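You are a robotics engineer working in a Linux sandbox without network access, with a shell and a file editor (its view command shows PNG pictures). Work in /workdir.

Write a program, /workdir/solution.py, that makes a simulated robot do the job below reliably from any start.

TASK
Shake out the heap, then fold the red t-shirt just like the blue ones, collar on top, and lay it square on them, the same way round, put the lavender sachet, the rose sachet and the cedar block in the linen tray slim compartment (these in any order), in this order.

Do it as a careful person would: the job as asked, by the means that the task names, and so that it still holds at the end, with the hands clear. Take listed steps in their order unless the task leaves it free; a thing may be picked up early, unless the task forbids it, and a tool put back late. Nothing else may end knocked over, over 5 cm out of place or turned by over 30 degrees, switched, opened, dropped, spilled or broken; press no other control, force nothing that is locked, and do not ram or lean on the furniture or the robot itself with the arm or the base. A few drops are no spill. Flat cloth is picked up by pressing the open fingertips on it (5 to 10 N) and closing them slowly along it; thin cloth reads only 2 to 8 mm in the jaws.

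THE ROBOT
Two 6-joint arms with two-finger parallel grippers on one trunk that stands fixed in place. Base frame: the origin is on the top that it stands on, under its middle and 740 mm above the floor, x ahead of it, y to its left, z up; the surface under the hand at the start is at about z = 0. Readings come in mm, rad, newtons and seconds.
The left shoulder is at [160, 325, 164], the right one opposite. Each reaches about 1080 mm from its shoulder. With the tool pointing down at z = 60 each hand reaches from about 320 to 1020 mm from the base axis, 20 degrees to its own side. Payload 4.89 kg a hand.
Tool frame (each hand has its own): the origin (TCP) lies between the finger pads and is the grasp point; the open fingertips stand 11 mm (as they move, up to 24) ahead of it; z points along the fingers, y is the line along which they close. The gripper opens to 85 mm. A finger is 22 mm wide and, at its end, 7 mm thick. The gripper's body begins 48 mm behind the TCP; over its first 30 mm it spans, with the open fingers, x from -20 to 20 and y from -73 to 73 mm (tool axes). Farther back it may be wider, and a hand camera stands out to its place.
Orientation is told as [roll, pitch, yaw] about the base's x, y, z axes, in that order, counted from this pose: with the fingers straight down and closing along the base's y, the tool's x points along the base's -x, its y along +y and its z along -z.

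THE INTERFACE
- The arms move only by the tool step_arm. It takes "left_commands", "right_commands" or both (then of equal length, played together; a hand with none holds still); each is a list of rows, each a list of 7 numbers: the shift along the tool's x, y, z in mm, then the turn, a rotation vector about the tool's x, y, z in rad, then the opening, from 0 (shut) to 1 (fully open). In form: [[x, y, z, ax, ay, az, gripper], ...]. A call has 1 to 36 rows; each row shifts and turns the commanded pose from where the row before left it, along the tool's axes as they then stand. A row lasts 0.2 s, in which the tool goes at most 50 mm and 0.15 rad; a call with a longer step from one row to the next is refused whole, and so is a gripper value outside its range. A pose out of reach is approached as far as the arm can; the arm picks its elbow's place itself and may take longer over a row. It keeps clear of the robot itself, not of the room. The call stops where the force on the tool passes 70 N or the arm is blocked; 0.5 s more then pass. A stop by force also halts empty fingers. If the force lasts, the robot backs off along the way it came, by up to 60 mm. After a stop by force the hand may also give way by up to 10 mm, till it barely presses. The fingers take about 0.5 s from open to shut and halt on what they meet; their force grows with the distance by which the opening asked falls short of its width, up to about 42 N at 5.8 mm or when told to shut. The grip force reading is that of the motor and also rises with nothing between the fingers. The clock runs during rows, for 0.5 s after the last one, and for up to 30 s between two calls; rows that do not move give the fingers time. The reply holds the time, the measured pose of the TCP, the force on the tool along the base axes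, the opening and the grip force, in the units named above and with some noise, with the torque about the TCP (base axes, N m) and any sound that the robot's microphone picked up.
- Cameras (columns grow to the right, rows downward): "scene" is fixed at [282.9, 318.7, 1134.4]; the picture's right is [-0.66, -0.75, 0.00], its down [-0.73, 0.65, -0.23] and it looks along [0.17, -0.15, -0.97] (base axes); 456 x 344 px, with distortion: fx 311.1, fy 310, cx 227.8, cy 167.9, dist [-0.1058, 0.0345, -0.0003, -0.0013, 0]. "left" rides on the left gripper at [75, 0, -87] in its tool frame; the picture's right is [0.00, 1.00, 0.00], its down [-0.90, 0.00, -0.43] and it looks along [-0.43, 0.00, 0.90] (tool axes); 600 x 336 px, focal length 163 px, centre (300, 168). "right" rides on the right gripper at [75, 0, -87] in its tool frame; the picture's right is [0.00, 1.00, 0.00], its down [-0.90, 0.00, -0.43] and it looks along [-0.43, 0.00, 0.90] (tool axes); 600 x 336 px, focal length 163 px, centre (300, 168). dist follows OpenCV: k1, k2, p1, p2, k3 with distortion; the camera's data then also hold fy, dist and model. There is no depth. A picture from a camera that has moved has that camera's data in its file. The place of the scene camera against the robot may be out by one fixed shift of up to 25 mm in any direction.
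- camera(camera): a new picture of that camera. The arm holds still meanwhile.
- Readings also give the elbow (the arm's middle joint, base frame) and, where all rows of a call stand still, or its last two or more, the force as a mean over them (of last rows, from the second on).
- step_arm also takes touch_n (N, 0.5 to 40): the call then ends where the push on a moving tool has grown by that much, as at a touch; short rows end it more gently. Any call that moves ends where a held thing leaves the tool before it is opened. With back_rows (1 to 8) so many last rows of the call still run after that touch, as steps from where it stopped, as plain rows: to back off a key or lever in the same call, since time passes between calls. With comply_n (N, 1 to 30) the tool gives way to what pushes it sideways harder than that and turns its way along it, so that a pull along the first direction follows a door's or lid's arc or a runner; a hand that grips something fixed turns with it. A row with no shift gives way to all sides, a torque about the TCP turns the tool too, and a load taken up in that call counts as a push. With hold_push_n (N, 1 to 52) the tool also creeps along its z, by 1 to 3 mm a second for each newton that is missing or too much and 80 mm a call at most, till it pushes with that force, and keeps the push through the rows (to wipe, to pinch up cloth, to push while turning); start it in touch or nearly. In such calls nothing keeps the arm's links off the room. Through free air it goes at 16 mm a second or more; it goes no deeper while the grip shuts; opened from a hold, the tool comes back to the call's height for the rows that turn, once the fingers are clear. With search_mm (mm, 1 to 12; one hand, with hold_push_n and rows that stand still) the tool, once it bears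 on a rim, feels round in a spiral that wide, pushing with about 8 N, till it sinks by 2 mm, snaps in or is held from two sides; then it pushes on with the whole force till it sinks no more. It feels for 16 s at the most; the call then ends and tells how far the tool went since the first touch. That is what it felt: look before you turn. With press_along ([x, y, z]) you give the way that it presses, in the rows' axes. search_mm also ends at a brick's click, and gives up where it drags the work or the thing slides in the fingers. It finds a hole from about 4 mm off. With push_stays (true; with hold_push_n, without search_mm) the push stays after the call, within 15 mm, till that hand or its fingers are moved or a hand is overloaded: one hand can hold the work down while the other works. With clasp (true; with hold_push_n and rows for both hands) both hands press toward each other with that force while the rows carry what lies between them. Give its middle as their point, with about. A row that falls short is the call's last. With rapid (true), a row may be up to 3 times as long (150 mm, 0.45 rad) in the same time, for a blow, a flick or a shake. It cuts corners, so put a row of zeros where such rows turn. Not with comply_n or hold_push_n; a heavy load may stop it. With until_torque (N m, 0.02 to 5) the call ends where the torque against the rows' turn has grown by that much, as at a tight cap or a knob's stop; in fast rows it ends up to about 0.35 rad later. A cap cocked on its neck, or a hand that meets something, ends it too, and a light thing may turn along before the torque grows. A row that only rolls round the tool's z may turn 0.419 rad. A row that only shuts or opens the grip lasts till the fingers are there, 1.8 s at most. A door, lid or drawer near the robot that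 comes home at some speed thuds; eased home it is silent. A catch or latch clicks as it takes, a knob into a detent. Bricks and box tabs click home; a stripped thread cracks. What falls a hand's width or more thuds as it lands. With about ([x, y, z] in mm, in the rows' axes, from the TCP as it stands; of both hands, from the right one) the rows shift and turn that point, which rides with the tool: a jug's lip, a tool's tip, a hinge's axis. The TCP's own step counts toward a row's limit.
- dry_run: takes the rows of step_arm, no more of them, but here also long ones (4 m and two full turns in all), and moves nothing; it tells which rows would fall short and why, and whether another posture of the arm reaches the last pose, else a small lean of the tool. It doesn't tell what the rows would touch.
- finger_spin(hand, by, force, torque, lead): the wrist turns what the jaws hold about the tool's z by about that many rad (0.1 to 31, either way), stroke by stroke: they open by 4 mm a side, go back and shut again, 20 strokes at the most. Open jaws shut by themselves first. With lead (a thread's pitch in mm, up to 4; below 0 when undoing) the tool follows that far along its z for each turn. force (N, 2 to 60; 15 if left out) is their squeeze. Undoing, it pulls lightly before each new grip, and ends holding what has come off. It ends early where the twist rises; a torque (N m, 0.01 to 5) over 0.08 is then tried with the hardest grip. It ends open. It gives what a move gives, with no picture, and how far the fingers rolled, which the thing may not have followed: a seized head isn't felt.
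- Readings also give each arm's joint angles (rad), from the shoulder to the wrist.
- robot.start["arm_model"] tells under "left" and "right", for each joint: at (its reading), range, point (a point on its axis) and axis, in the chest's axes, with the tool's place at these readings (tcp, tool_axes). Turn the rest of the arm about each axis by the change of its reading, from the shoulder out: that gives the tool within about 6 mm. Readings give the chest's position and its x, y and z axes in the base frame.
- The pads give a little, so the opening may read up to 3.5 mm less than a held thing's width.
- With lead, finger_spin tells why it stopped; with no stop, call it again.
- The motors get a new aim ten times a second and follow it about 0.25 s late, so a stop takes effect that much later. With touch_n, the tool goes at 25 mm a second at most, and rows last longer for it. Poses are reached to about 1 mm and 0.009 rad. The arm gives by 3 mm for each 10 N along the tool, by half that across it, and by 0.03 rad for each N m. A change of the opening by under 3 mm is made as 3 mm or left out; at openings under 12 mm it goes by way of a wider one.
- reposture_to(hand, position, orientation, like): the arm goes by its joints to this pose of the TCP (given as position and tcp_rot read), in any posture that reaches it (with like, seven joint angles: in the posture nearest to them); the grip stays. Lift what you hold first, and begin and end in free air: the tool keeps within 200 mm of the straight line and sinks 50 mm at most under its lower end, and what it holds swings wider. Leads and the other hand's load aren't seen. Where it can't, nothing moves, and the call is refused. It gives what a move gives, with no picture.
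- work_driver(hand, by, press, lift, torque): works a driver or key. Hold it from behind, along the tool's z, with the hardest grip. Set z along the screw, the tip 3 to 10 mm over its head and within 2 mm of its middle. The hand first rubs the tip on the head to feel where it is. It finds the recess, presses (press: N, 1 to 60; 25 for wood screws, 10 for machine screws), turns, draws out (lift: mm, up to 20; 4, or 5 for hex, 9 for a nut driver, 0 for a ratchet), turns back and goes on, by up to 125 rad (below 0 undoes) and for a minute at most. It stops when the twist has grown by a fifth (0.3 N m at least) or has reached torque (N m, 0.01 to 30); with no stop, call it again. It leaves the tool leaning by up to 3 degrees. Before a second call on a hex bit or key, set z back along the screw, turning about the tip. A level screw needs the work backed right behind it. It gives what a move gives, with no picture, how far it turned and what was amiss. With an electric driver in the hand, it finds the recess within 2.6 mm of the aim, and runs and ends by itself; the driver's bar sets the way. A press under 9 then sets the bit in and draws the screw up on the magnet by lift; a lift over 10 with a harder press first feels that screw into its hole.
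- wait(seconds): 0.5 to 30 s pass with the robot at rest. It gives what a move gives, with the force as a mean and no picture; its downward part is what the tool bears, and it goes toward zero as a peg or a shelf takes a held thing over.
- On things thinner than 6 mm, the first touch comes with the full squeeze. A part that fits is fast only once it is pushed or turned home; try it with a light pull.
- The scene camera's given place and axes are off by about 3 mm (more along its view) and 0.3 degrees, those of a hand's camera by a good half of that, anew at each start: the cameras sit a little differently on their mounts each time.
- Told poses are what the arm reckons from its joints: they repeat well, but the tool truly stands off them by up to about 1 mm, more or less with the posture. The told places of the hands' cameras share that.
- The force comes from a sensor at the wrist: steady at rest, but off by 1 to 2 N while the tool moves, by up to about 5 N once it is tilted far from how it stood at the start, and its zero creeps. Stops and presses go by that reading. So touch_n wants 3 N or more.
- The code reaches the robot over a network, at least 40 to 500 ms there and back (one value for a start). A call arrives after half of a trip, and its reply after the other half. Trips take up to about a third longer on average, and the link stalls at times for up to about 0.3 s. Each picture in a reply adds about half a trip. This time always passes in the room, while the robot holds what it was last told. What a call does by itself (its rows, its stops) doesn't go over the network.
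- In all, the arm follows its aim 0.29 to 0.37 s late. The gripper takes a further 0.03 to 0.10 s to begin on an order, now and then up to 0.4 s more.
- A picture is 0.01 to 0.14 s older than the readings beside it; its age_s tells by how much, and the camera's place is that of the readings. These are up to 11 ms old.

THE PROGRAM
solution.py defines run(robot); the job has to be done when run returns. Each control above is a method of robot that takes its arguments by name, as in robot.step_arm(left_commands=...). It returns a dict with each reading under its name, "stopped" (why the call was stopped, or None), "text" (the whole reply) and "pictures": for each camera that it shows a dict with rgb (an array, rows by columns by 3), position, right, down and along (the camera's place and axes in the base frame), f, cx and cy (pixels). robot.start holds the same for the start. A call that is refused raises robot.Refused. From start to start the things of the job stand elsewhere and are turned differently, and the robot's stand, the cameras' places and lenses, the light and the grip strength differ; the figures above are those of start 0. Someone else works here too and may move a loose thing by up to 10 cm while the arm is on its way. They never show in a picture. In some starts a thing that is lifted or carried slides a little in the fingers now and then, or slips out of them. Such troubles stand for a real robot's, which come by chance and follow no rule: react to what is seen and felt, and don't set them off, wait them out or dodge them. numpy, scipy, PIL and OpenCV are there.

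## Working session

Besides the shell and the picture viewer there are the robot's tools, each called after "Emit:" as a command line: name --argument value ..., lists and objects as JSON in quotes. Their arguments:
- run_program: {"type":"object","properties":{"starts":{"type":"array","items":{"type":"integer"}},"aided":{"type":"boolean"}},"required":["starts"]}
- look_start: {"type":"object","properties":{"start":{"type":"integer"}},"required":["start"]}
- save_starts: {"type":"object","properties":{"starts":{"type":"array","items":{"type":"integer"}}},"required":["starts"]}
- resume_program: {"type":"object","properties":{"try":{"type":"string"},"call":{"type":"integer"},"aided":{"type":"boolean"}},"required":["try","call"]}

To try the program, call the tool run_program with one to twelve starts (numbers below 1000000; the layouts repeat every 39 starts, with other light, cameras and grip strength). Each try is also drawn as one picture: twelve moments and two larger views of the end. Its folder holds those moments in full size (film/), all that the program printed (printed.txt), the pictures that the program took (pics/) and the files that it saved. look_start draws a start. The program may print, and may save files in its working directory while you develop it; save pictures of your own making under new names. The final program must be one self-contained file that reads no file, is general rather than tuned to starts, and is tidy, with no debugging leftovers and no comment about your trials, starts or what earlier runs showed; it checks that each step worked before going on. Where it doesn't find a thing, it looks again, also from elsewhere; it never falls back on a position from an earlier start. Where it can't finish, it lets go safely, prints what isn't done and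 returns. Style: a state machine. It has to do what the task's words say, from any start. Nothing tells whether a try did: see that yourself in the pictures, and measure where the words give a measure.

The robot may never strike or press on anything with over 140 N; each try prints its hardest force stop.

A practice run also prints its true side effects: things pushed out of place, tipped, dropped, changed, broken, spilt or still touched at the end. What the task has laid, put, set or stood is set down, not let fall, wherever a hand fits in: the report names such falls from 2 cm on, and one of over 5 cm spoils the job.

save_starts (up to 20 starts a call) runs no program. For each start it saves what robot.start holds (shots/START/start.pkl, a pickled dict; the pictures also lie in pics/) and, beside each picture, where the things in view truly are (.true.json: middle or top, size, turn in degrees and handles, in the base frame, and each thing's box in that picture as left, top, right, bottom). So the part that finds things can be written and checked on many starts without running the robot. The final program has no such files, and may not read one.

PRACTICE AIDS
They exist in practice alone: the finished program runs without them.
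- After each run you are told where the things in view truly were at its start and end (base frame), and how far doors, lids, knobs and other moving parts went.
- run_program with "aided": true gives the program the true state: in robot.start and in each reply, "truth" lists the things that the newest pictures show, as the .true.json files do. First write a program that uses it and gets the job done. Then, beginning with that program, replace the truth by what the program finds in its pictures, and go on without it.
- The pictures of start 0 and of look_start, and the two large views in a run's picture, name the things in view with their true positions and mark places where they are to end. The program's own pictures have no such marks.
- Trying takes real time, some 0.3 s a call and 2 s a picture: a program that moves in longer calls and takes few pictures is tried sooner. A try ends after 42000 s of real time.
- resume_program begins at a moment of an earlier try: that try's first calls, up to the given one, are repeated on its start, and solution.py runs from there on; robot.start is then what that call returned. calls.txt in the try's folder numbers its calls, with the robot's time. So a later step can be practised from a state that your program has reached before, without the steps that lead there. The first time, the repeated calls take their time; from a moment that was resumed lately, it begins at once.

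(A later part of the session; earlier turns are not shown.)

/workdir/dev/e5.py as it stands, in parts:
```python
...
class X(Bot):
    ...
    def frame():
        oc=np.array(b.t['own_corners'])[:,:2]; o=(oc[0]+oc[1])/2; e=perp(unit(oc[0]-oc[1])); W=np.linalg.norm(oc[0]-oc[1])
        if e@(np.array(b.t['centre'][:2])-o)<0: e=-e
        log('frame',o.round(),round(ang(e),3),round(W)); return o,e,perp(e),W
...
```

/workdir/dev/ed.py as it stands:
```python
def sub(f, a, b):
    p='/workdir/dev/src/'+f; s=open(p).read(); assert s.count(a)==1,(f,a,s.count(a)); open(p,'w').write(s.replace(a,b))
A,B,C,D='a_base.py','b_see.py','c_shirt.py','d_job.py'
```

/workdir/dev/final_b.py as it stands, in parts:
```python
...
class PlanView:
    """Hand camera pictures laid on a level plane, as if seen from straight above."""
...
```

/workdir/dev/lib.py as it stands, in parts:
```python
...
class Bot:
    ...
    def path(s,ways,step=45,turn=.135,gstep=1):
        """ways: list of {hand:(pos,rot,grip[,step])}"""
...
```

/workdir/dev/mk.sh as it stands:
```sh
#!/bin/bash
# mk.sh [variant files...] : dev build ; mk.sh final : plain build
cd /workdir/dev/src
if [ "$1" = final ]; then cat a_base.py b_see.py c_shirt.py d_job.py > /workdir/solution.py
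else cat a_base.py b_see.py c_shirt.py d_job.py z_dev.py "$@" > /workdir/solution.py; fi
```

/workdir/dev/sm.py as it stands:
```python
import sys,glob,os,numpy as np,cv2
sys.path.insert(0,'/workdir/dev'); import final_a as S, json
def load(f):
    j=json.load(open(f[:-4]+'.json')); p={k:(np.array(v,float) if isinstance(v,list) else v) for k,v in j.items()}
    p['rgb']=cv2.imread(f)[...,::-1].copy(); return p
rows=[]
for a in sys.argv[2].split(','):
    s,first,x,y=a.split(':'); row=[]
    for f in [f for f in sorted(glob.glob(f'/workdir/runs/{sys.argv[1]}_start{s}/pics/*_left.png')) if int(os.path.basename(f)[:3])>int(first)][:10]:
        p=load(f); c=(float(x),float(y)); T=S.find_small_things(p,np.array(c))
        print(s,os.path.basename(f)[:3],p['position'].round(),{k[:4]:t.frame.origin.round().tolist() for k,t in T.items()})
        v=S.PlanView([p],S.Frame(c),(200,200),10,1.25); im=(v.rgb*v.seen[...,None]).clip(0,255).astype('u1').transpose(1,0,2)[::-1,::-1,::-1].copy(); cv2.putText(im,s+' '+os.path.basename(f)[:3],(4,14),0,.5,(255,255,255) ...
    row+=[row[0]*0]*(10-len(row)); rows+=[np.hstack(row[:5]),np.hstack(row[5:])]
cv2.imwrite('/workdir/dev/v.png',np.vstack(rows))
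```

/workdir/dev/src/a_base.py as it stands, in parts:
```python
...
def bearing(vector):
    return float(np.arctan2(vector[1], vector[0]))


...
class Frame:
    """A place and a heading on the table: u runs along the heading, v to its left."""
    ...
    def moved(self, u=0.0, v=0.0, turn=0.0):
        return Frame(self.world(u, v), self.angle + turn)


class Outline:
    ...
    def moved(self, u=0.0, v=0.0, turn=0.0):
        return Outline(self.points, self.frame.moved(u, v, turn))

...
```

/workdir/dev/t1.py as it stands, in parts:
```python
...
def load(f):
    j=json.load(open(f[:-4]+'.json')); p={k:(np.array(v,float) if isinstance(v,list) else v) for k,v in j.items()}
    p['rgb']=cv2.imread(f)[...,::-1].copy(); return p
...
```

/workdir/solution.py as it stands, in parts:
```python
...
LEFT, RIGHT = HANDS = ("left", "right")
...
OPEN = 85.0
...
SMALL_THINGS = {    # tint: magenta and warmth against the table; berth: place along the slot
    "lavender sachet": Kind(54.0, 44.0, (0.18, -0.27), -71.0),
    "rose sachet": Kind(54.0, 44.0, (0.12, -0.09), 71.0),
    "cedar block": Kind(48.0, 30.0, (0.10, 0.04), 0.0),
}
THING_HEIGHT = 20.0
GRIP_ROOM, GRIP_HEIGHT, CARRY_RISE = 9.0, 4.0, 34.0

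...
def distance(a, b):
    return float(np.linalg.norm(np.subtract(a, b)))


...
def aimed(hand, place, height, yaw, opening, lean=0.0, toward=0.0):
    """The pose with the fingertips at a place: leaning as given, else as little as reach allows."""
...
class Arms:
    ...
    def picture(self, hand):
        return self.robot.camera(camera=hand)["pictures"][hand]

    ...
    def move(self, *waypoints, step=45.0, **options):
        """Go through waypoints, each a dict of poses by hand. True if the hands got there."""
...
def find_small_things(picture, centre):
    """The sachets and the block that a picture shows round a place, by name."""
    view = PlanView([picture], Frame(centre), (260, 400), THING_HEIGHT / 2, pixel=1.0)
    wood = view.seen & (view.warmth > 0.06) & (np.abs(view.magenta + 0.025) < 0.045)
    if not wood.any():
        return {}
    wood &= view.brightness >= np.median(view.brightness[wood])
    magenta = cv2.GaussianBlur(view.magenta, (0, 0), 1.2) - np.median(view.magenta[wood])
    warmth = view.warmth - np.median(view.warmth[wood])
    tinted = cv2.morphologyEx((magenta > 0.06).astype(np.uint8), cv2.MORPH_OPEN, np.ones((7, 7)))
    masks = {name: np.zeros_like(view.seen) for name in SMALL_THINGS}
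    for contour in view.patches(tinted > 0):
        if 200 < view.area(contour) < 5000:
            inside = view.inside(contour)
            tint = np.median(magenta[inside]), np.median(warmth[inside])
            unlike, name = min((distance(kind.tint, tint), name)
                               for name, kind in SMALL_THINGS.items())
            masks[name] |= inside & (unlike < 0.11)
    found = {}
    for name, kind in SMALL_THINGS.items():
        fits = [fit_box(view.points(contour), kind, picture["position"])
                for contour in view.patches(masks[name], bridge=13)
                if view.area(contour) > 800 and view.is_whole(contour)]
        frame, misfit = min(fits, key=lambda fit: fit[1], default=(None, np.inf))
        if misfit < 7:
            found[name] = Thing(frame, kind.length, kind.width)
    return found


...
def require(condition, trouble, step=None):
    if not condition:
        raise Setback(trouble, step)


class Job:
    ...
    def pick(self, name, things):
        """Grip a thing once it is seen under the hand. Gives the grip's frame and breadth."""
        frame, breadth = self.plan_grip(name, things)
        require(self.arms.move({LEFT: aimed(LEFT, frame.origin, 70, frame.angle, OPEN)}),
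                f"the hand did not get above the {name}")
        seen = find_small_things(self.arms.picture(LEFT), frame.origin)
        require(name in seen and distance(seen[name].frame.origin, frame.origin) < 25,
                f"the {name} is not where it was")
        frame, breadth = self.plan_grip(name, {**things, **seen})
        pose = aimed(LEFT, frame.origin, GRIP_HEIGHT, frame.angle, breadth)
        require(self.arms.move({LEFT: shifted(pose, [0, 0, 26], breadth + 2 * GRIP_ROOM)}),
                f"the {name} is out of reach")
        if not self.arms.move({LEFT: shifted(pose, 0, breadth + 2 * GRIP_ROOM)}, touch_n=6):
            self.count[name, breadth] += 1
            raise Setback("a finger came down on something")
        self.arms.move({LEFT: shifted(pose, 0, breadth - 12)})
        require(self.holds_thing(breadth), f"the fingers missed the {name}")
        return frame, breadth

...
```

View /workdir/dev/v.png

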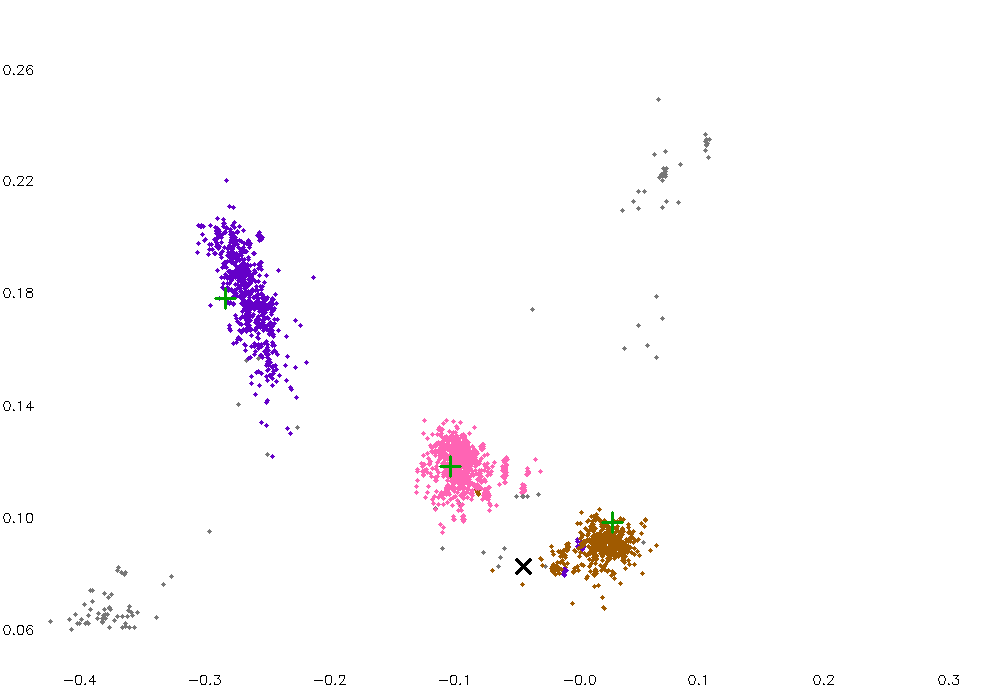

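```bash
cd /workdir/dev; python3 - <<'E'
from ed import *
sub(A,'(0.18, -0.27), -71.0','(0.18, -0.255), -71.0')
sub(A,'(0.12, -0.09), 71.0','(0.12, -0.08), 71.0')
sub(A,'(0.10, 0.04), 0.0','(0.09, 0.02), 0.0')
sub(A,'''THING_HEIGHT = 20.0
''','''TINT_WEIGHTS = np.array([2.5, 1.0])     # glare changes the warmth more than the magenta
THING_HEIGHT = 20.0
''')
sub(B,'''            tint = np.median(magenta[inside]), np.median(warmth[inside])
            unlike, name = min((distance(kind.tint, tint), name)
''','''            tint = np.median([magenta[inside], warmth[inside]], axis=1)
            unlike, name = min((np.linalg.norm(TINT_WEIGHTS * (tint - kind.tint)), name)
''')
sub(B,'unlike < 0.11','unlike < 0.16')
sub(D,'''        require(self.arms.move({LEFT: aimed(LEFT, frame.origin, 70, frame.angle, OPEN)}),
                f"the hand did not get above the {name}")
        seen = find_small_things(self.arms.picture(LEFT), frame.origin)
''','''        for height in (70, 140):
            require(self.arms.move({LEFT: aimed(LEFT, frame.origin, height, frame.angle, OPEN)}),
                    f"the hand did not get above the {name}")
            seen = find_small_things(self.arms.picture(LEFT), frame.origin)
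            if name in seen:
                break
''')
E
./mk.sh final; cp ../solution.py final_c.py; cat > t3.py <<'E'
import sys,glob,pickle,numpy as np,cv2,os
sys.path.insert(0,'/workdir/dev'); from t1 import load; import final_b as B, final_c as C
from multiprocessing import Pool
def one(f):
    if f.endswith('pkl'):
        d=pickle.load(open(f,'rb')); p=d['pic']; T={t['name']:np.array(t['centre'][:2]) for t in d['truth'] or [] if t['name'] in B.SMALL_THINGS}
    else: p=load(f); T=None
    c=p['position'][:2]+p['along'][:2]*p['position'][2]/max(.3,-p['along'][2])
    b,n=({k:t.frame.origin for k,t in M.find_small_things(p,c).items()} for M in (B,C))
    return f,T,b,n,p['position'][2]
if __name__=='__main__':
    cv2.setNumThreads(1)
    F=sorted(glob.glob('/workdir/runs/*/p*_stow_left.pkl'))+[f for f in sorted(glob.glob('/workdir/runs/0[12][90]_*/pics/*_left.png')) if f.split('/')[3][:3] in('019','020') and int(os.path.basename(f)[:3])>100]
    R=Pool(2).map(one,F,8); print(len(R),'found before/after',sum(len(r[2]) for r in R),sum(len(r[3]) for r in R))
    for f,T,b,n,z in R:
        ch=[(k[:4],b.get(k,np.zeros(0)).round().tolist(),n.get(k,np.zeros(0)).round().tolist(),T and T.get(k,np.zeros(0)).tolist()) for k in B.SMALL_THINGS if (k in b)!=(k in n) or k in b and B.distance(b[k],n[k])>2]
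        if ch: print(f[14:],round(z),ch)
    for M,i in(('before',2),('after',3)):
        e=np.array([B.distance(r[i][k],r[1][k]) for r in R if r[1] for k in r[i] if k in r[1]]); print(M,np.percentile(e,[50,95,99]).round(1),(e>12).sum())
E
time python3 t3.py
```

```text
911 found before/after 1921 1939
010_start42/p25_stow_left.pkl 327 [('rose', [], [597.0, 515.0], [599.0, 523.0])]
010_start42/p31_stow_left.pkl 328 [('rose', [], [597.0, 516.0], [599.0, 523.0])]
010_start42/p49_stow_left.pkl 328 [('rose', [], [597.0, 515.0], [599.0, 523.0])]
010_start42/p55_stow_left.pkl 328 [('rose', [], [597.0, 515.0], [599.0, 523.0])]
010_start42/p61_stow_left.pkl 327 [('rose', [], [597.0, 515.0], [599.0, 523.0])]
010_start42/p67_stow_left.pkl 327 [('rose', [], [597.0, 516.0], [599.0, 523.0])]
010_start42/p73_stow_left.pkl 326 [('rose', [], [597.0, 515.0], [599.0, 523.0])]
010_start49/p22_stow_left.pkl 327 [('ceda', [], [582.0, 141.0], [581.0, 149.0])]
011_start82/p39_stow_left.pkl 168 [('ceda', [], [826.0, 501.0], [827.0, 505.0])]
015_start123/p36_stow_left.pkl 168 [('ceda', [], [792.0, 527.0], [793.0, 531.0])]
020_start224/pics/129_left.png 167 [('ceda', [], [828.0, 455.0], None)]
020_start224/pics/136_left.png 168 [('ceda', [], [828.0, 455.0], None)]
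020_start224/pics/143_left.png 167 [('ceda', [], [828.0, 454.0], None)]
020_start224/pics/149_left.png 167 [('ceda', [], [828.0, 455.0], None)]
020_start224/pics/156_left.png 166 [('ceda', [], [828.0, 455.0], None)]
020_start224/pics/162_left.png 166 [('ceda', [], [828.0, 455.0], None)]
020_start224/pics/169_left.png 167 [('ceda', [], [828.0, 455.0], None)]
020_start224/pics/176_left.png 166 [('ceda', [], [828.0, 455.0], None)]
before [3.  7.7 9.1] 2
after [3.1 7.8 9.1] 2
real	1m59.254s
user	3m24.644s
sys	0m26.172s
```

```bash
cd /workdir; cmp solution.py dev/final_c.py && awk 'length>100{print FNR": "length}' solution.py; python3 -c "import solution; print('ok')"; grep -n -A18 'def pick' solution.py
```

```text
ok
1080:    def pick(self, name, things):
1081-        """Grip a thing once it is seen under the hand. Gives the grip's frame and breadth."""
1082-        frame, breadth = self.plan_grip(name, things)
1083-        for height in (70, 140):
1084-            require(self.arms.move({LEFT: aimed(LEFT, frame.origin, height, frame.angle, OPEN)}),
1085-                    f"the hand did not get above the {name}")
1086-            seen = find_small_things(self.arms.picture(LEFT), frame.origin)
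1087-            if name in seen:
1088-                break
1089-        require(name in seen and distance(seen[name].frame.origin, frame.origin) < 25,
1090-                f"the {name} is not where it was")
1091-        frame, breadth = self.plan_grip(name, {**things, **seen})
1092-        pose = aimed(LEFT, frame.origin, GRIP_HEIGHT, frame.angle, breadth)
1093-        require(self.arms.move({LEFT: shifted(pose, [0, 0, 26], breadth + 2 * GRIP_ROOM)}),
1094-                f"the {name} is out of reach")
1095-        if not self.arms.move({LEFT: shifted(pose, 0, breadth + 2 * GRIP_ROOM)}, touch_n=6):
1096-            self.count[name, breadth] += 1
1097-            raise Setback("a finger came down on something")
1098-        self.arms.move({LEFT: shifted(pose, 0, breadth - 12)})
```

Emit:
run_program --starts '[234,235,236,237,238,239,240,241,242,243,244,245]'

```text
start 234: the program ran to its end; ended at 218 s after 116 calls; force stops 0; side effects: none; picture: runs/021_start234/film.png
truly, at the start (base frame, mm): red t-shirt middle [312.0, -18.0, 32.0], its own corners (two of the hem, then the upper outer ends) [[386.0, 9.0, 1.0], [319.0, -19.0, 1.0], [236.0, 63.0, 1.0], [387.0, -76.0, 1.0]], the middle of its top edge [225.0, -20.0, 5.0], 21% lying open; lavender sachet middle [741.0, 318.0, 10.0], turned 99.0 degrees; linen tray slim compartment top [608.0, 394.0, 6.0], turned 105.0 degrees; rose sachet middle [759.0, 418.0, 10.0], turned 63.0 degrees; cedar block middle [755.0, 525.0, 10.0], turned 117.0 degrees; folded blue t-shirt middle [437.0, 342.0, 37.0], turned 106.0 degrees; folded blue t-shirt middle [435.0, 346.0, 16.0], turned 104.0 degrees; linen tray middle [474.0, 358.0, 11.0], turned 105.0 degrees
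truly, at the end (base frame, mm): red t-shirt middle [437.0, 347.0, 62.0], its own corners (two of the hem, then the upper outer ends) [[353.0, 286.0, 52.0], [328.0, 372.0, 53.0], [390.0, 397.0, 67.0], [442.0, 293.0, 61.0]], the middle of its top edge [331.0, 313.0, 49.0], 27% lying open; lavender sachet middle [627.0, 322.0, 16.0], turned 106.0 degrees; linen tray slim compartment top [608.0, 394.0, 6.0], turned 105.0 degrees; rose sachet middle [589.0, 459.0, 16.0], turned 106.0 degrees; cedar block middle [608.0, 391.0, 16.0], turned 105.0 degrees; folded blue t-shirt middle [437.0, 342.0, 37.0], turned 106.0 degrees; linen tray middle [474.0, 358.0, 11.0], turned 105.0 degrees; folded blue t-shirt middle [435.0, 346.0, 16.0], turned 104.0 degrees

start 235: the program ran to its end; ended at 238 s after 118 calls; force stops 0; side effects: none; picture: runs/021_start235/film.png
truly, at the start (base frame, mm): red t-shirt middle [334.0, -100.0, 32.0], its own corners (two of the hem, then the upper outer ends) [[405.0, -65.0, 1.0], [341.0, -100.0, 1.0], [250.0, -28.0, 1.0], [414.0, -149.0, 1.0]], the middle of its top edge [248.0, -111.0, 5.0], 21% lying open; lavender sachet middle [785.0, 246.0, 10.0], turned -98.0 degrees; linen tray slim compartment top [666.0, 310.0, 6.0], turned 88.0 degrees; rose sachet middle [767.0, 325.0, 10.0], turned 76.0 degrees; cedar block middle [762.0, 429.0, 10.0], turned 171.0 degrees; folded blue t-shirt middle [487.0, 310.0, 37.0], turned 89.0 degrees; linen tray middle [527.0, 314.0, 11.0], turned 88.0 degrees; folded blue t-shirt middle [489.0, 320.0, 16.0], turned 87.0 degrees
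truly, at the end (base frame, mm): red t-shirt middle [494.0, 310.0, 62.0], its own corners (two of the hem, then the upper outer ends) [[419.0, 263.0, 51.0], [415.0, 341.0, 53.0], [476.0, 347.0, 71.0], [474.0, 282.0, 55.0]], the middle of its top edge [377.0, 315.0, 49.0], 27% lying open; lavender sachet middle [663.0, 236.0, 16.0], turned -92.0 degrees; linen tray slim compartment top [666.0, 310.0, 6.0], turned 88.0 degrees; rose sachet middle [669.0, 377.0, 16.0], turned -2.0 degrees; cedar block middle [664.0, 307.0, 16.0], turned 88.0 degrees; folded blue t-shirt middle [487.0, 310.0, 37.0], turned 89.0 degrees; linen tray middle [527.0, 314.0, 11.0], turned 88.0 degrees; folded blue t-shirt middle [489.0, 320.0, 16.0], turned 87.0 degrees

start 236: the program ran to its end; ended at 221 s after 117 calls; force stops 0; side effects: none; picture: runs/021_start236/film.png
truly, at the start (base frame, mm): red t-shirt middle [390.0, 36.0, 32.0], its own corners (two of the hem, then the upper outer ends) [[466.0, 58.0, 1.0], [397.0, 34.0, 1.0], [320.0, 122.0, 1.0], [461.0, -27.0, 1.0]], the middle of its top edge [303.0, 40.0, 5.0], 21% lying open; lavender sachet middle [803.0, 284.0, 10.0], turned 63.0 degrees; linen tray slim compartment top [665.0, 359.0, 6.0], turned 98.0 degrees; rose sachet middle [807.0, 367.0, 10.0], turned 91.0 degrees; cedar block middle [814.0, 449.0, 10.0], turned -103.0 degrees; folded blue t-shirt middle [490.0, 329.0, 37.0], turned 99.0 degrees; folded blue t-shirt middle [488.0, 332.0, 16.0], turned 97.0 degrees; linen tray middle [528.0, 340.0, 11.0], turned 98.0 degrees
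truly, at the end (base frame, mm): red t-shirt middle [509.0, 340.0, 60.0], its own corners (two of the hem, then the upper outer ends) [[404.0, 273.0, 60.0], [393.0, 382.0, 54.0], [474.0, 403.0, 66.0], [541.0, 305.0, 57.0]], the middle of its top edge [405.0, 317.0, 58.0], 27% lying open; lavender sachet middle [675.0, 291.0, 16.0], turned 99.0 degrees; linen tray slim compartment top [665.0, 359.0, 6.0], turned 98.0 degrees; rose sachet middle [655.0, 430.0, 16.0], turned 8.0 degrees; cedar block middle [662.0, 360.0, 16.0], turned -82.0 degrees; folded blue t-shirt middle [490.0, 329.0, 37.0], turned 99.0 degrees; linen tray middle [528.0, 340.0, 11.0], turned 98.0 degrees; folded blue t-shirt middle [488.0, 332.0, 16.0], turned 97.0 degrees

start 237: the program ran to its end; ended at 223 s after 118 calls; force stops 0; side effects: none; picture: runs/021_start237/film.png
truly, at the start (base frame, mm): red t-shirt middle [282.0, 271.0, 32.0], its own corners (two of the hem, then the upper outer ends) [[353.0, 308.0, 1.0], [290.0, 271.0, 1.0], [197.0, 341.0, 1.0], [364.0, 223.0, 1.0]], the middle of its top edge [196.0, 258.0, 5.0], 21% lying open; lavender sachet middle [730.0, 452.0, 10.0], turned 128.0 degrees; linen tray slim compartment top [601.0, 543.0, 6.0], turned 85.0 degrees; rose sachet middle [720.0, 593.0, 10.0], turned -55.0 degrees; cedar block middle [759.0, 713.0, 10.0], turned -169.0 degrees
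truly, at the end (base frame, mm): red t-shirt middle [425.0, 559.0, 63.0], its own corners (two of the hem, then the upper outer ends) [[339.0, 526.0, 53.0], [336.0, 597.0, 53.0], [403.0, 609.0, 69.0], [427.0, 527.0, 58.0]], the middle of its top edge [310.0, 569.0, 51.0], 26% lying open; lavender sachet middle [596.0, 470.0, 16.0], turned 85.0 degrees; linen tray slim compartment top [601.0, 543.0, 6.0], turned 85.0 degrees; rose sachet middle [608.0, 611.0, 16.0], turned -95.0 degrees; cedar block middle [599.0, 541.0, 16.0], turned -95.0 degrees; folded blue t-shirt middle [424.0, 554.0, 37.0], turned 86.0 degrees; linen tray middle [463.0, 555.0, 11.0], turned 85.0 degrees; folded blue t-shirt middle [425.0, 566.0, 16.0], turned 83.0 degrees; nougat bar middle [525.0, -545.0, 9.0], turned -177.0 degrees; wrapped soap middle [645.0, -545.0, 10.0], turned 176.0 degrees

start 238: the program ran to its end; ended at 245 s after 123 calls; force stops 0; side effects: none; picture: runs/021_start238/film.png
truly, at the start (base frame, mm): red t-shirt middle [299.0, 57.0, 32.0], its own corners (two of the hem, then the upper outer ends) [[378.0, 64.0, 1.0], [306.0, 53.0, 1.0], [246.0, 153.0, 1.0], [357.0, -18.0, 1.0]], the middle of its top edge [215.0, 76.0, 5.0], 21% lying open; lavender sachet middle [831.0, 307.0, 10.0], turned 129.0 degrees; linen tray slim compartment top [717.0, 371.0, 6.0], turned 81.0 degrees; rose sachet middle [837.0, 422.0, 10.0], turned -66.0 degrees; cedar block middle [827.0, 505.0, 10.0], turned -8.0 degrees; folded blue t-shirt middle [540.0, 394.0, 37.0], turned 82.0 degrees; folded blue t-shirt middle [543.0, 408.0, 16.0], turned 79.0 degrees; linen tray middle [580.0, 393.0, 11.0], turned 81.0 degrees
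truly, at the end (base frame, mm): red t-shirt middle [548.0, 395.0, 62.0], its own corners (two of the hem, then the upper outer ends) [[450.0, 334.0, 52.0], [494.0, 465.0, 62.0], [515.0, 464.0, 65.0], [537.0, 379.0, 52.0]], the middle of its top edge [434.0, 417.0, 50.0], 28% lying open; lavender sachet middle [706.0, 298.0, 16.0], turned 171.0 degrees; linen tray slim compartment top [717.0, 371.0, 6.0], turned 81.0 degrees; rose sachet middle [727.0, 438.0, 16.0], turned -99.0 degrees; cedar block middle [716.0, 368.0, 16.0], turned 82.0 degrees; folded blue t-shirt middle [540.0, 394.0, 37.0], turned 82.0 degrees; linen tray middle [580.0, 393.0, 11.0], turned 81.0 degrees; folded blue t-shirt middle [543.0, 408.0, 16.0], turned 79.0 degrees
Setback (put the sachets and the block in the slim compartment): the lavender sachet is not where it was.

start 239: the program ran to its end; ended at 254 s after 120 calls; force stops 0; side effects: none; picture: runs/021_start239/film.png
truly, at the start (base frame, mm): red t-shirt middle [409.0, 103.0, 32.0], its own corners (two of the hem, then the upper outer ends) [[488.0, 106.0, 1.0], [416.0, 99.0, 1.0], [361.0, 202.0, 1.0], [463.0, 25.0, 1.0]], the middle of its top edge [325.0, 126.0, 5.0], 20% lying open; lavender sachet middle [821.0, 373.0, 10.0], turned 3.0 degrees; linen tray slim compartment top [692.0, 394.0, 6.0], turned 90.0 degrees; rose sachet middle [837.0, 286.0, 10.0], turned 145.0 degrees; cedar block middle [839.0, 506.0, 10.0], turned 69.0 degrees; folded blue t-shirt middle [514.0, 388.0, 37.0], turned 92.0 degrees; folded blue t-shirt middle [515.0, 396.0, 16.0], turned 89.0 degrees; linen tray middle [553.0, 393.0, 11.0], turned 90.0 degrees
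truly, at the end (base frame, mm): red t-shirt middle [521.0, 393.0, 63.0], its own corners (two of the hem, then the upper outer ends) [[440.0, 333.0, 56.0], [429.0, 419.0, 53.0], [480.0, 457.0, 72.0], [537.0, 356.0, 65.0]], the middle of its top edge [405.0, 398.0, 49.0], 27% lying open; lavender sachet middle [690.0, 320.0, 16.0], turned 90.0 degrees; linen tray slim compartment top [692.0, 394.0, 6.0], turned 90.0 degrees; rose sachet middle [690.0, 462.0, 16.0], turned 91.0 degrees; cedar block middle [690.0, 390.0, 16.0], turned 90.0 degrees; folded blue t-shirt middle [514.0, 388.0, 37.0], turned 92.0 degrees; linen tray middle [553.0, 393.0, 11.0], turned 90.0 degrees; folded blue t-shirt middle [515.0, 396.0, 16.0], turned 89.0 degrees

start 240: the program ran to its end; ended at 213 s after 115 calls; force stops 0; side effects: none; picture: runs/021_start240/film.png
truly, at the start (base frame, mm): red t-shirt middle [415.0, -9.0, 32.0], its own corners (two of the hem, then the upper outer ends) [[493.0, 3.0, 1.0], [422.0, -11.0, 1.0], [357.0, 85.0, 1.0], [477.0, -80.0, 1.0]], the middle of its top edge [329.0, 6.0, 5.0], 20% lying open; lavender sachet middle [871.0, 287.0, 10.0], turned 71.0 degrees; linen tray slim compartment top [774.0, 307.0, 6.0], turned 86.0 degrees; rose sachet middle [873.0, 402.0, 10.0], turned -8.0 degrees; cedar block middle [793.0, 531.0, 10.0], turned -10.0 degrees; folded blue t-shirt middle [596.0, 313.0, 37.0], turned 88.0 degrees; folded blue t-shirt middle [597.0, 324.0, 16.0], turned 85.0 degrees; linen tray middle [635.0, 315.0, 11.0], turned 86.0 degrees
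truly, at the end (base frame, mm): red t-shirt middle [594.0, 321.0, 62.0], its own corners (two of the hem, then the upper outer ends) [[492.0, 278.0, 55.0], [497.0, 371.0, 52.0], [570.0, 372.0, 63.0], [589.0, 283.0, 57.0]], the middle of its top edge [488.0, 326.0, 49.0], 26% lying open; lavender sachet middle [770.0, 233.0, 16.0], turned 86.0 degrees; linen tray slim compartment top [774.0, 307.0, 6.0], turned 86.0 degrees; rose sachet middle [779.0, 375.0, 16.0], turned -3.0 degrees; cedar block middle [772.0, 304.0, 16.0], turned -93.0 degrees; folded blue t-shirt middle [596.0, 313.0, 37.0], turned 88.0 degrees; linen tray middle [635.0, 315.0, 11.0], turned 86.0 degrees; folded blue t-shirt middle [597.0, 324.0, 16.0], turned 85.0 degrees

start 241: the program ran to its end; ended at 283 s after 129 calls; force stops 0; side effects: none; picture: runs/021_start241/film.png
truly, at the start (base frame, mm): red t-shirt middle [276.0, -98.0, 32.0], its own corners (two of the hem, then the upper outer ends) [[354.0, -87.0, 1.0], [283.0, -101.0, 1.0], [219.0, -3.0, 1.0], [336.0, -170.0, 1.0]], the middle of its top edge [190.0, -81.0, 5.0], 21% lying open; lavender sachet middle [763.0, 298.0, 10.0], turned -166.0 degrees; linen tray slim compartment top [582.0, 219.0, 6.0], turned 94.0 degrees; rose sachet middle [680.0, 239.0, 10.0], turned 94.0 degrees; cedar block middle [676.0, 328.0, 10.0], turned 60.0 degrees; folded blue t-shirt middle [404.0, 202.0, 37.0], turned 95.0 degrees; linen tray middle [443.0, 209.0, 11.0], turned 94.0 degrees; folded blue t-shirt middle [402.0, 207.0, 16.0], turned 93.0 degrees
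truly, at the end (base frame, mm): red t-shirt middle [415.0, 205.0, 62.0], its own corners (two of the hem, then the upper outer ends) [[327.0, 154.0, 50.0], [321.0, 231.0, 52.0], [377.0, 270.0, 66.0], [405.0, 212.0, 66.0]], the middle of its top edge [302.0, 180.0, 49.0], 27% lying open; lavender sachet middle [587.0, 147.0, 16.0], turned -86.0 degrees; linen tray slim compartment top [582.0, 219.0, 6.0], turned 94.0 degrees; rose sachet middle [576.0, 288.0, 16.0], turned 94.0 degrees; cedar block middle [582.0, 218.0, 16.0], turned 94.0 degrees; folded blue t-shirt middle [404.0, 202.0, 37.0], turned 95.0 degrees; linen tray middle [443.0, 209.0, 11.0], turned 94.0 degrees; folded blue t-shirt middle [402.0, 207.0, 16.0], turned 93.0 degrees
Setback (shake out the heap): the shirt slipped out of the fingers.

start 242: the program ran to its end; ended at 217 s after 116 calls; force stops 0; side effects: none; picture: runs/021_start242/film.png
truly, at the start (base frame, mm): red t-shirt middle [331.0, -79.0, 32.0], its own corners (two of the hem, then the upper outer ends) [[411.0, -80.0, 1.0], [338.0, -83.0, 1.0], [288.0, 23.0, 1.0], [381.0, -159.0, 1.0]], the middle of its top edge [249.0, -51.0, 5.0], 21% lying open; lavender sachet middle [709.0, 188.0, 10.0], turned 112.0 degrees; linen tray slim compartment top [561.0, 221.0, 6.0], turned 72.0 degrees; rose sachet middle [691.0, 332.0, 10.0], turned 7.0 degrees; cedar block middle [713.0, 426.0, 10.0], turned 114.0 degrees; folded blue t-shirt middle [390.0, 272.0, 37.0], turned 73.0 degrees; folded blue t-shirt middle [395.0, 279.0, 16.0], turned 70.0 degrees; linen tray middle [429.0, 265.0, 11.0], turned 72.0 degrees
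truly, at the end (base frame, mm): red t-shirt middle [399.0, 266.0, 61.0], its own corners (two of the hem, then the upper outer ends) [[302.0, 263.0, 55.0], [317.0, 326.0, 61.0], [378.0, 272.0, 63.0], [371.0, 210.0, 67.0]], the middle of its top edge [295.0, 297.0, 49.0], 26% lying open; lavender sachet middle [541.0, 151.0, 16.0], turned 72.0 degrees; linen tray slim compartment top [561.0, 221.0, 6.0], turned 72.0 degrees; rose sachet middle [583.0, 287.0, 16.0], turned -18.0 degrees; cedar block middle [562.0, 219.0, 16.0], turned 72.0 degrees; folded blue t-shirt middle [390.0, 272.0, 37.0], turned 73.0 degrees; linen tray middle [429.0, 265.0, 11.0], turned 72.0 degrees; folded blue t-shirt middle [395.0, 279.0, 16.0], turned 70.0 degrees

start 243: the program ran to its end; ended at 229 s after 117 calls; force stops 0; side effects: none; picture: runs/021_start243/film.png
truly, at the start (base frame, mm): red t-shirt middle [346.0, -69.0, 32.0], its own corners (two of the hem, then the upper outer ends) [[423.0, -49.0, 1.0], [353.0, -71.0, 1.0], [278.0, 19.0, 1.0], [415.0, -134.0, 1.0]], the middle of its top edge [259.0, -63.0, 5.0], 21% lying open; lavender sachet middle [740.0, 182.0, 10.0], turned -107.0 degrees; linen tray slim compartment top [650.0, 327.0, 6.0], turned 90.0 degrees; rose sachet middle [736.0, 291.0, 10.0], turned 179.0 degrees; cedar block middle [749.0, 454.0, 10.0], turned -93.0 degrees; folded blue t-shirt middle [472.0, 321.0, 37.0], turned 92.0 degrees; folded blue t-shirt middle [473.0, 330.0, 16.0], turned 89.0 degrees; linen tray middle [511.0, 327.0, 11.0], turned 90.0 degrees
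truly, at the end (base frame, mm): red t-shirt middle [480.0, 322.0, 61.0], its own corners (two of the hem, then the upper outer ends) [[390.0, 264.0, 66.0], [382.0, 351.0, 59.0], [457.0, 362.0, 65.0], [487.0, 305.0, 61.0]], the middle of its top edge [370.0, 306.0, 52.0], 27% lying open; lavender sachet middle [651.0, 253.0, 16.0], turned -89.0 degrees; linen tray slim compartment top [650.0, 327.0, 6.0], turned 90.0 degrees; rose sachet middle [650.0, 397.0, 16.0], turned -179.0 degrees; cedar block middle [649.0, 325.0, 16.0], turned -91.0 degrees; folded blue t-shirt middle [472.0, 321.0, 37.0], turned 92.0 degrees; linen tray middle [511.0, 327.0, 11.0], turned 90.0 degrees; folded blue t-shirt middle [473.0, 330.0, 16.0], turned 89.0 degrees

start 244: the program ran to its end; ended at 248 s after 116 calls; force stops 0; side effects: none; picture: runs/021_start244/film.png
truly, at the start (base frame, mm): red t-shirt middle [263.0, -124.0, 32.0], its own corners (two of the hem, then the upper outer ends) [[342.0, -132.0, 1.0], [269.0, -128.0, 1.0], [229.0, -18.0, 1.0], [305.0, -208.0, 1.0]], the middle of its top edge [183.0, -88.0, 5.0], 21% lying open; lavender sachet middle [739.0, 169.0, 10.0], turned -98.0 degrees; linen tray slim compartment top [578.0, 234.0, 6.0], turned 89.0 degrees; rose sachet middle [753.0, 317.0, 10.0], turned -71.0 degrees; cedar block middle [667.0, 353.0, 10.0], turned 166.0 degrees; folded blue t-shirt middle [400.0, 232.0, 37.0], turned 90.0 degrees; linen tray middle [439.0, 237.0, 11.0], turned 89.0 degrees; folded blue t-shirt middle [401.0, 242.0, 16.0], turned 87.0 degrees
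truly, at the end (base frame, mm): red t-shirt middle [415.0, 230.0, 61.0], its own corners (two of the hem, then the upper outer ends) [[327.0, 177.0, 66.0], [321.0, 265.0, 52.0], [375.0, 278.0, 64.0], [429.0, 214.0, 61.0]], the middle of its top edge [304.0, 211.0, 53.0], 27% lying open; lavender sachet middle [576.0, 159.0, 16.0], turned -90.0 degrees; linen tray slim compartment top [578.0, 234.0, 6.0], turned 89.0 degrees; rose sachet middle [581.0, 300.0, 16.0], turned -91.0 degrees; cedar block middle [576.0, 231.0, 16.0], turned 179.0 degrees; folded blue t-shirt middle [400.0, 232.0, 37.0], turned 90.0 degrees; linen tray middle [439.0, 237.0, 11.0], turned 89.0 degrees; folded blue t-shirt middle [401.0, 242.0, 16.0], turned 87.0 degrees

start 245: the program ran to its end; ended at 266 s after 124 calls; force stops 0; side effects: none; picture: runs/021_start245/film.png
truly, at the start (base frame, mm): red t-shirt middle [330.0, -42.0, 32.0], its own corners (two of the hem, then the upper outer ends) [[401.0, -5.0, 1.0], [338.0, -42.0, 1.0], [245.0, 28.0, 1.0], [412.0, -90.0, 1.0]], the middle of its top edge [244.0, -55.0, 5.0], 20% lying open; lavender sachet middle [753.0, 204.0, 10.0], turned 43.0 degrees; linen tray slim compartment top [609.0, 291.0, 6.0], turned 83.0 degrees; rose sachet middle [738.0, 306.0, 10.0], turned 134.0 degrees; cedar block middle [748.0, 458.0, 10.0], turned -89.0 degrees; folded blue t-shirt middle [431.0, 308.0, 37.0], turned 84.0 degrees; folded blue t-shirt middle [434.0, 322.0, 16.0], turned 82.0 degrees; linen tray middle [471.0, 308.0, 11.0], turned 83.0 degrees
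truly, at the end (base frame, mm): red t-shirt middle [444.0, 307.0, 63.0], its own corners (two of the hem, then the upper outer ends) [[333.0, 267.0, 56.0], [358.0, 355.0, 57.0], [453.0, 336.0, 63.0], [423.0, 245.0, 65.0]], the middle of its top edge [335.0, 318.0, 50.0], 27% lying open; lavender sachet middle [600.0, 220.0, 16.0], turned 83.0 degrees; linen tray slim compartment top [609.0, 291.0, 6.0], turned 83.0 degrees; rose sachet middle [619.0, 362.0, 16.0], turned 83.0 degrees; cedar block middle [609.0, 292.0, 16.0], turned -97.0 degrees; folded blue t-shirt middle [431.0, 308.0, 37.0], turned 84.0 degrees; linen tray middle [471.0, 308.0, 11.0], turned 83.0 degrees; folded blue t-shirt middle [434.0, 322.0, 16.0], turned 82.0 degrees
Setback (put the sachets and the block in the slim compartment): the cedar block is not where it was.
```

```bash
cd /workdir; cmp solution.py dev/final_c.py && echo same; python3 dev/judge.py 021; cp dev/v.png dev/v2.png; python3 dev/sm.py 021 238:98:780:380,245:98:700:330
```

```text
same
234 078 095 pile [438. 343.] 107 217x184 | red 224x186 turn -2.4 beyond collar/fold/right/left [  0. -10.  -5.   5.] collar off 3
235 079 096 pile [488. 308.] 449 217x182 | red 227x192 turn 2.1 beyond collar/fold/right/left [ 0. -2.  6.  0.] collar off 5
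236 080 097 pile [494. 333.] 99 219x184 | red 216x192 turn 0.7 beyond collar/fold/right/left [-18.   2.   1.   7.] collar off 4
237 079 096 pile [424. 551.] 446 217x181 | red 220x182 turn -0.1 beyond collar/fold/right/left [  2. -12.  -1.   1.] collar off 13
238 080 097 pile [541. 395.] 442 220x184 | red 222x196 turn -0.3 beyond collar/fold/right/left [-3. -7.  9.  1.] collar off 8
239 083 099 pile [513. 387.] 92 218x183 | red 224x196 turn -0.4 beyond collar/fold/right/left [-0. -6.  2.  8.] collar off 8
240 080 097 pile [595. 316.] 447 218x182 | red 209x191 turn -0.7 beyond collar/fold/right/left [ -4. -18.  -2.  10.] collar off 11
241 097 113 pile [405. 203.] 95 213x180 | red 223x184 turn 3.0 beyond collar/fold/right/left [ 0. -2.  7. -1.] collar off -11
242 079 096 pile [392. 270.] 433 218x182 | red 223x188 turn 2.5 beyond collar/fold/right/left [-4.  0.  6. -4.] collar off -6
243 079 095 pile [473. 323.] 91 218x183 | red 219x189 turn 3.9 beyond collar/fold/right/left [-4. -6. 10. -4.] collar off -11
244 083 100 pile [402. 231.] 90 217x183 | red 230x192 turn 3.2 beyond collar/fold/right/left [-4.  4. 11. -5.] collar off -9
245 080 097 pile [435. 308.] 444 216x181 | red 217x199 turn 1.1 beyond collar/fold/right/left [-9. -1.  6.  6.] collar off 1
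238 099 [636. 382. 338.] {'lave': [832.0, 305.0], 'rose': [837.0, 422.0]}
238 101 [771. 358. 328.] {'lave': [832.0, 305.0], 'rose': [838.0, 422.0], 'ceda': [828.0, 507.0]}
238 103 [773. 260. 167.] {'lave': [799.0, 255.0]}
238 108 [642. 378. 337.] {'rose': [837.0, 422.0], 'ceda': [829.0, 506.0]}
238 110 [771. 360. 327.] {'lave': [781.0, 230.0], 'rose': [837.0, 423.0], 'ceda': [828.0, 508.0]}
238 112 [768. 393. 167.] {'rose': [838.0, 422.0]}
238 123 [641. 380. 338.] {'rose': [729.0, 439.0], 'ceda': [828.0, 506.0]}
238 125 [741. 291. 167.] {'lave': [781.0, 231.0]}
238 135 [644. 380. 337.] {'lave': [708.0, 293.0], 'rose': [728.0, 440.0], 'ceda': [829.0, 507.0]}
238 137 [841. 582. 167.] {'ceda': [825.0, 505.0]}
245 099 [529. 298. 337.] {'lave': [752.0, 205.0], 'rose': [736.0, 305.0]}
245 101 [664. 283. 327.] {'lave': [753.0, 205.0], 'rose': [737.0, 305.0], 'ceda': [748.0, 458.0]}
245 104 [680. 254. 168.] {'lave': [752.0, 204.0], 'rose': [737.0, 305.0]}
245 114 [534. 300. 338.] {'lave': [751.0, 205.0], 'rose': [621.0, 363.0]}
245 116 [663. 283. 327.] {'lave': [752.0, 205.0], 'rose': [618.0, 363.0], 'ceda': [747.0, 458.0]}
245 118 [701. 258. 167.] {'lave': [753.0, 205.0]}
245 128 [534. 298. 337.] {'lave': [601.0, 217.0], 'rose': [621.0, 363.0]}
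245 131 [663. 284. 327.] {'lave': [598.0, 218.0], 'rose': [618.0, 363.0], 'ceda': [748.0, 458.0]}
245 133 [674. 457. 168.] {'ceda': [692.0, 486.0]}
245 137 [534. 298. 335.] {'lave': [601.0, 218.0], 'rose': [622.0, 363.0], 'ceda': [692.0, 485.0]}
```

View /workdir/runs/021_start241/film.png

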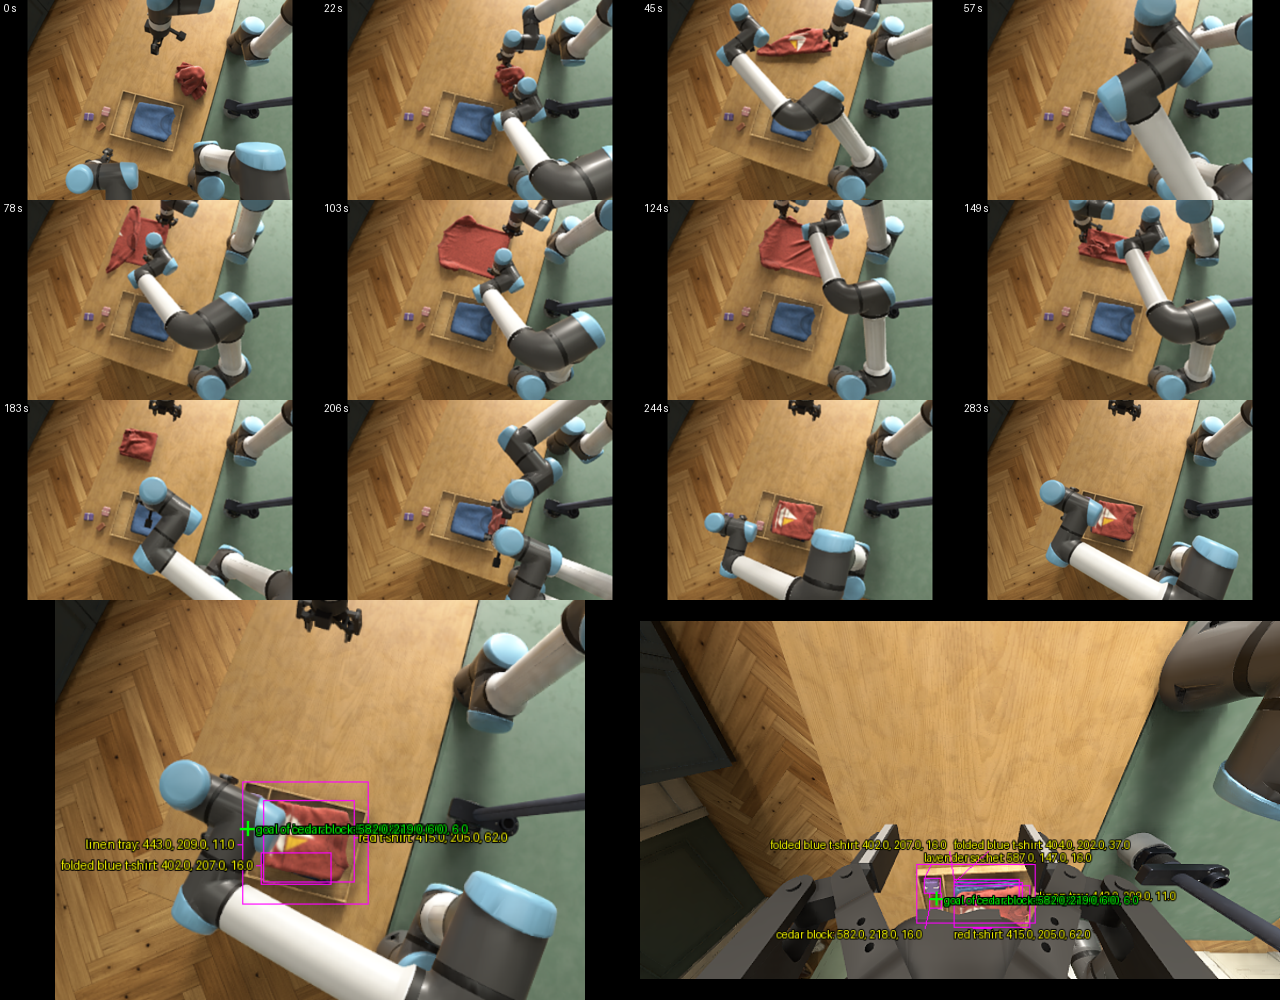

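View /workdir/dev/v2.png

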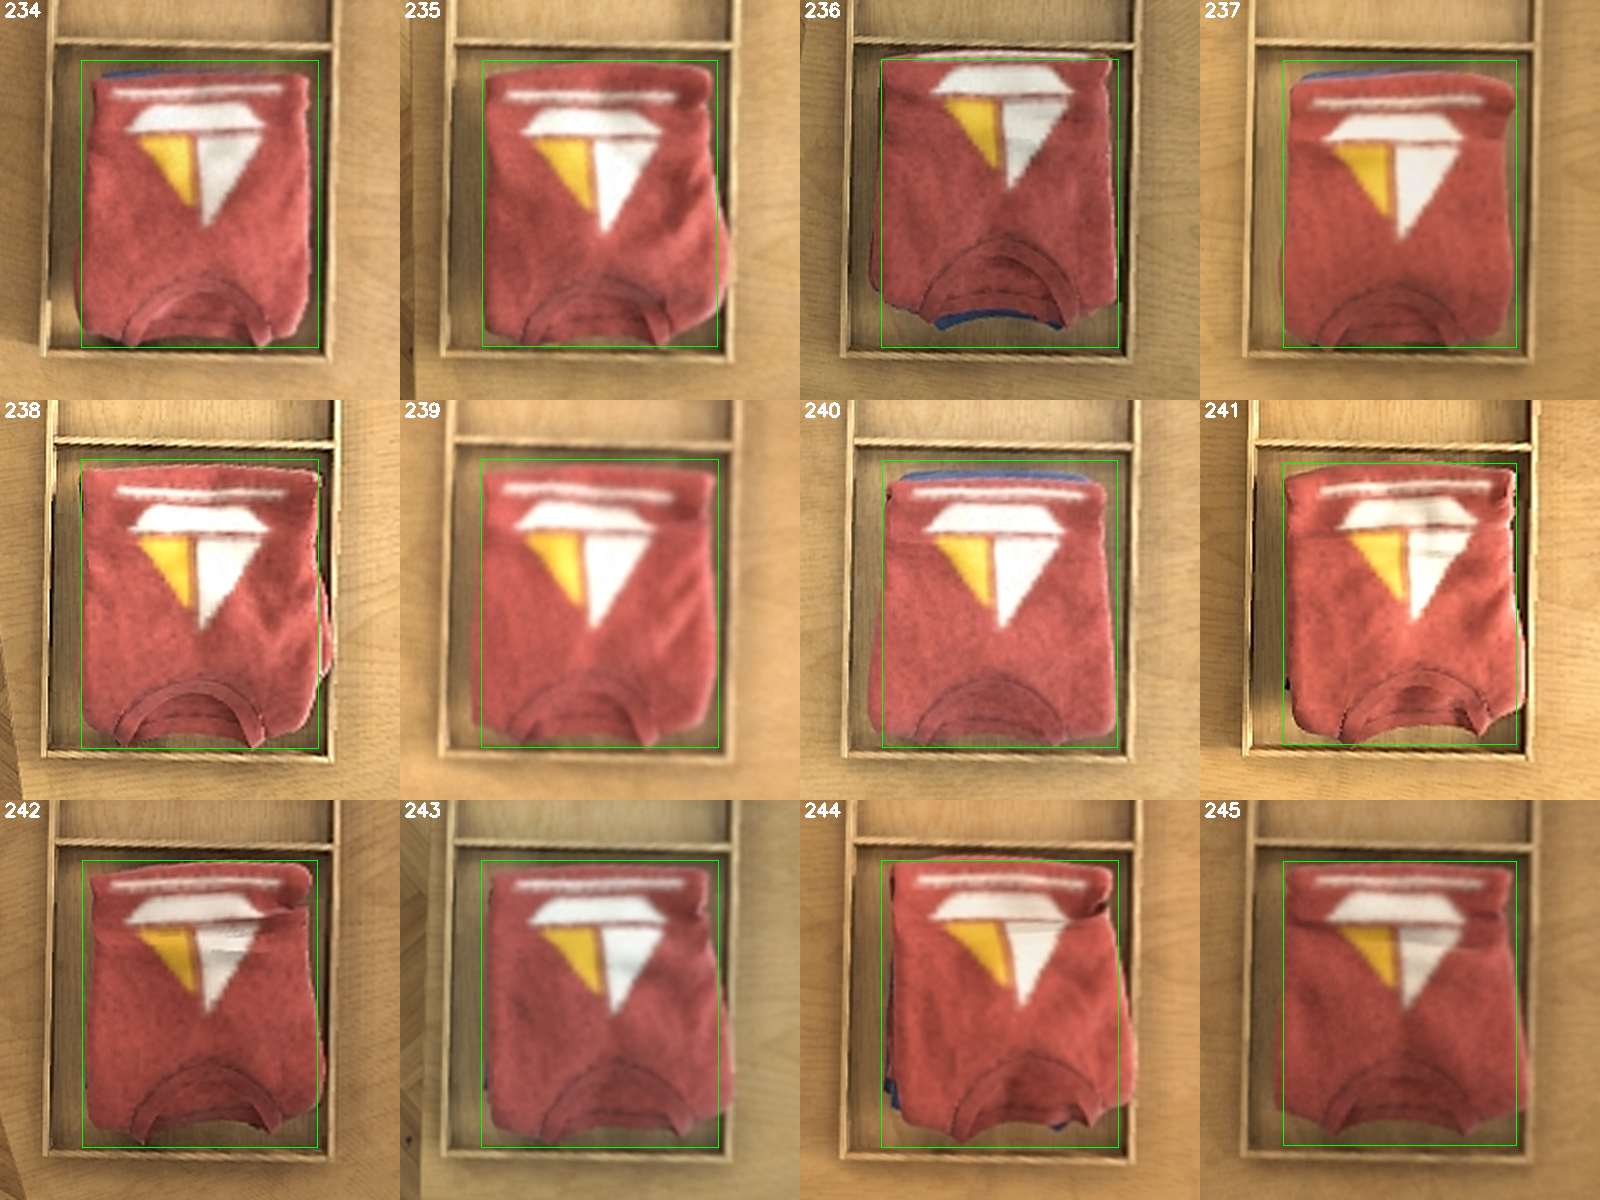

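```bash
cd /workdir; python3 - <<'E'
import sys,glob,os,cv2,numpy as np
sys.path.insert(0,'dev'); from t1 import load,S
tiles=[]
for d in sorted(glob.glob('runs/021_start*')):
    p=load(sorted(glob.glob(d+'/pics/*_left.png'))[-1])
    c=p['position'][:2]+(10,0); ang=S.bearing(p['right'])+np.pi/2
    v=S.PlanView([p],S.Frame(c,ang).moved(-20),(210,170),30,0.9)
    im=(v.rgb*v.seen[...,None]).clip(0,255).astype('u1').transpose(1,0,2)[::-1,::-1,::-1].copy(); cv2.putText(im,d[-3:],(4,16),0,.6,(255,255,255),2); tiles.append(im)
cv2.imwrite('dev/v3.png',np.vstack([np.hstack(tiles[i:i+4]) for i in range(0,12,4)]))
E
grep -l 'Not done' runs/0{19,20,21}_*/printed.txt; sed -n 1,22p runs/021_start241/calls.txt | tr '\n' ';'; python3 - <<'E'
import numpy as np
# true centres at the end: red against the top blue shirt, in the pile's axes (along, left)
for s,r,b,y,n in [(236,(509,340),(490,329),99,(405,317)),(240,(594,321),(596,313),88,(488,326)),(244,(415,230),(400,232),90,(304,211)),(234,(437,347),(437,342),106,(331,313)),(241,(415,205),(404,202),95,(302,180))]:
    a=np.radians(y-90);R=np.array([[np.cos(a),np.sin(a)],[-np.sin(a),np.cos(a)]]);print(s,'middle',(R@np.subtract(r,b)).round(),'top edge',(R@np.subtract(n,b)).round())
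E
```

```text
1 2.0 s step_arm;2 2.4 s camera;3 2.8 s camera;4 6.4 s step_arm;5 6.7 s camera;6 7.1 s camera;7 11.6 s step_arm;8 11.9 s camera;9 12.3 s camera;10 14.1 s step_arm;11 21.8 s step_arm;12 23.4 s step_arm;13 30.7 s step_arm;14 32.0 s step_arm;15 34.2 s step_arm;16 38.3 s step_arm;17 38.6 s camera;18 39.1 s camera;19 44.7 s step_arm;20 45.0 s camera;21 45.5 s camera;22 47.2 s step_arm;236 middle [20.  8.] top edge [-86.   1.]
240 middle [-2.  8.] top edge [-108.    9.]
244 middle [15. -2.] top edge [-96. -21.]
234 middle [1. 5.] top edge [-110.    1.]
241 middle [11.  2.] top edge [-104.  -13.]
```

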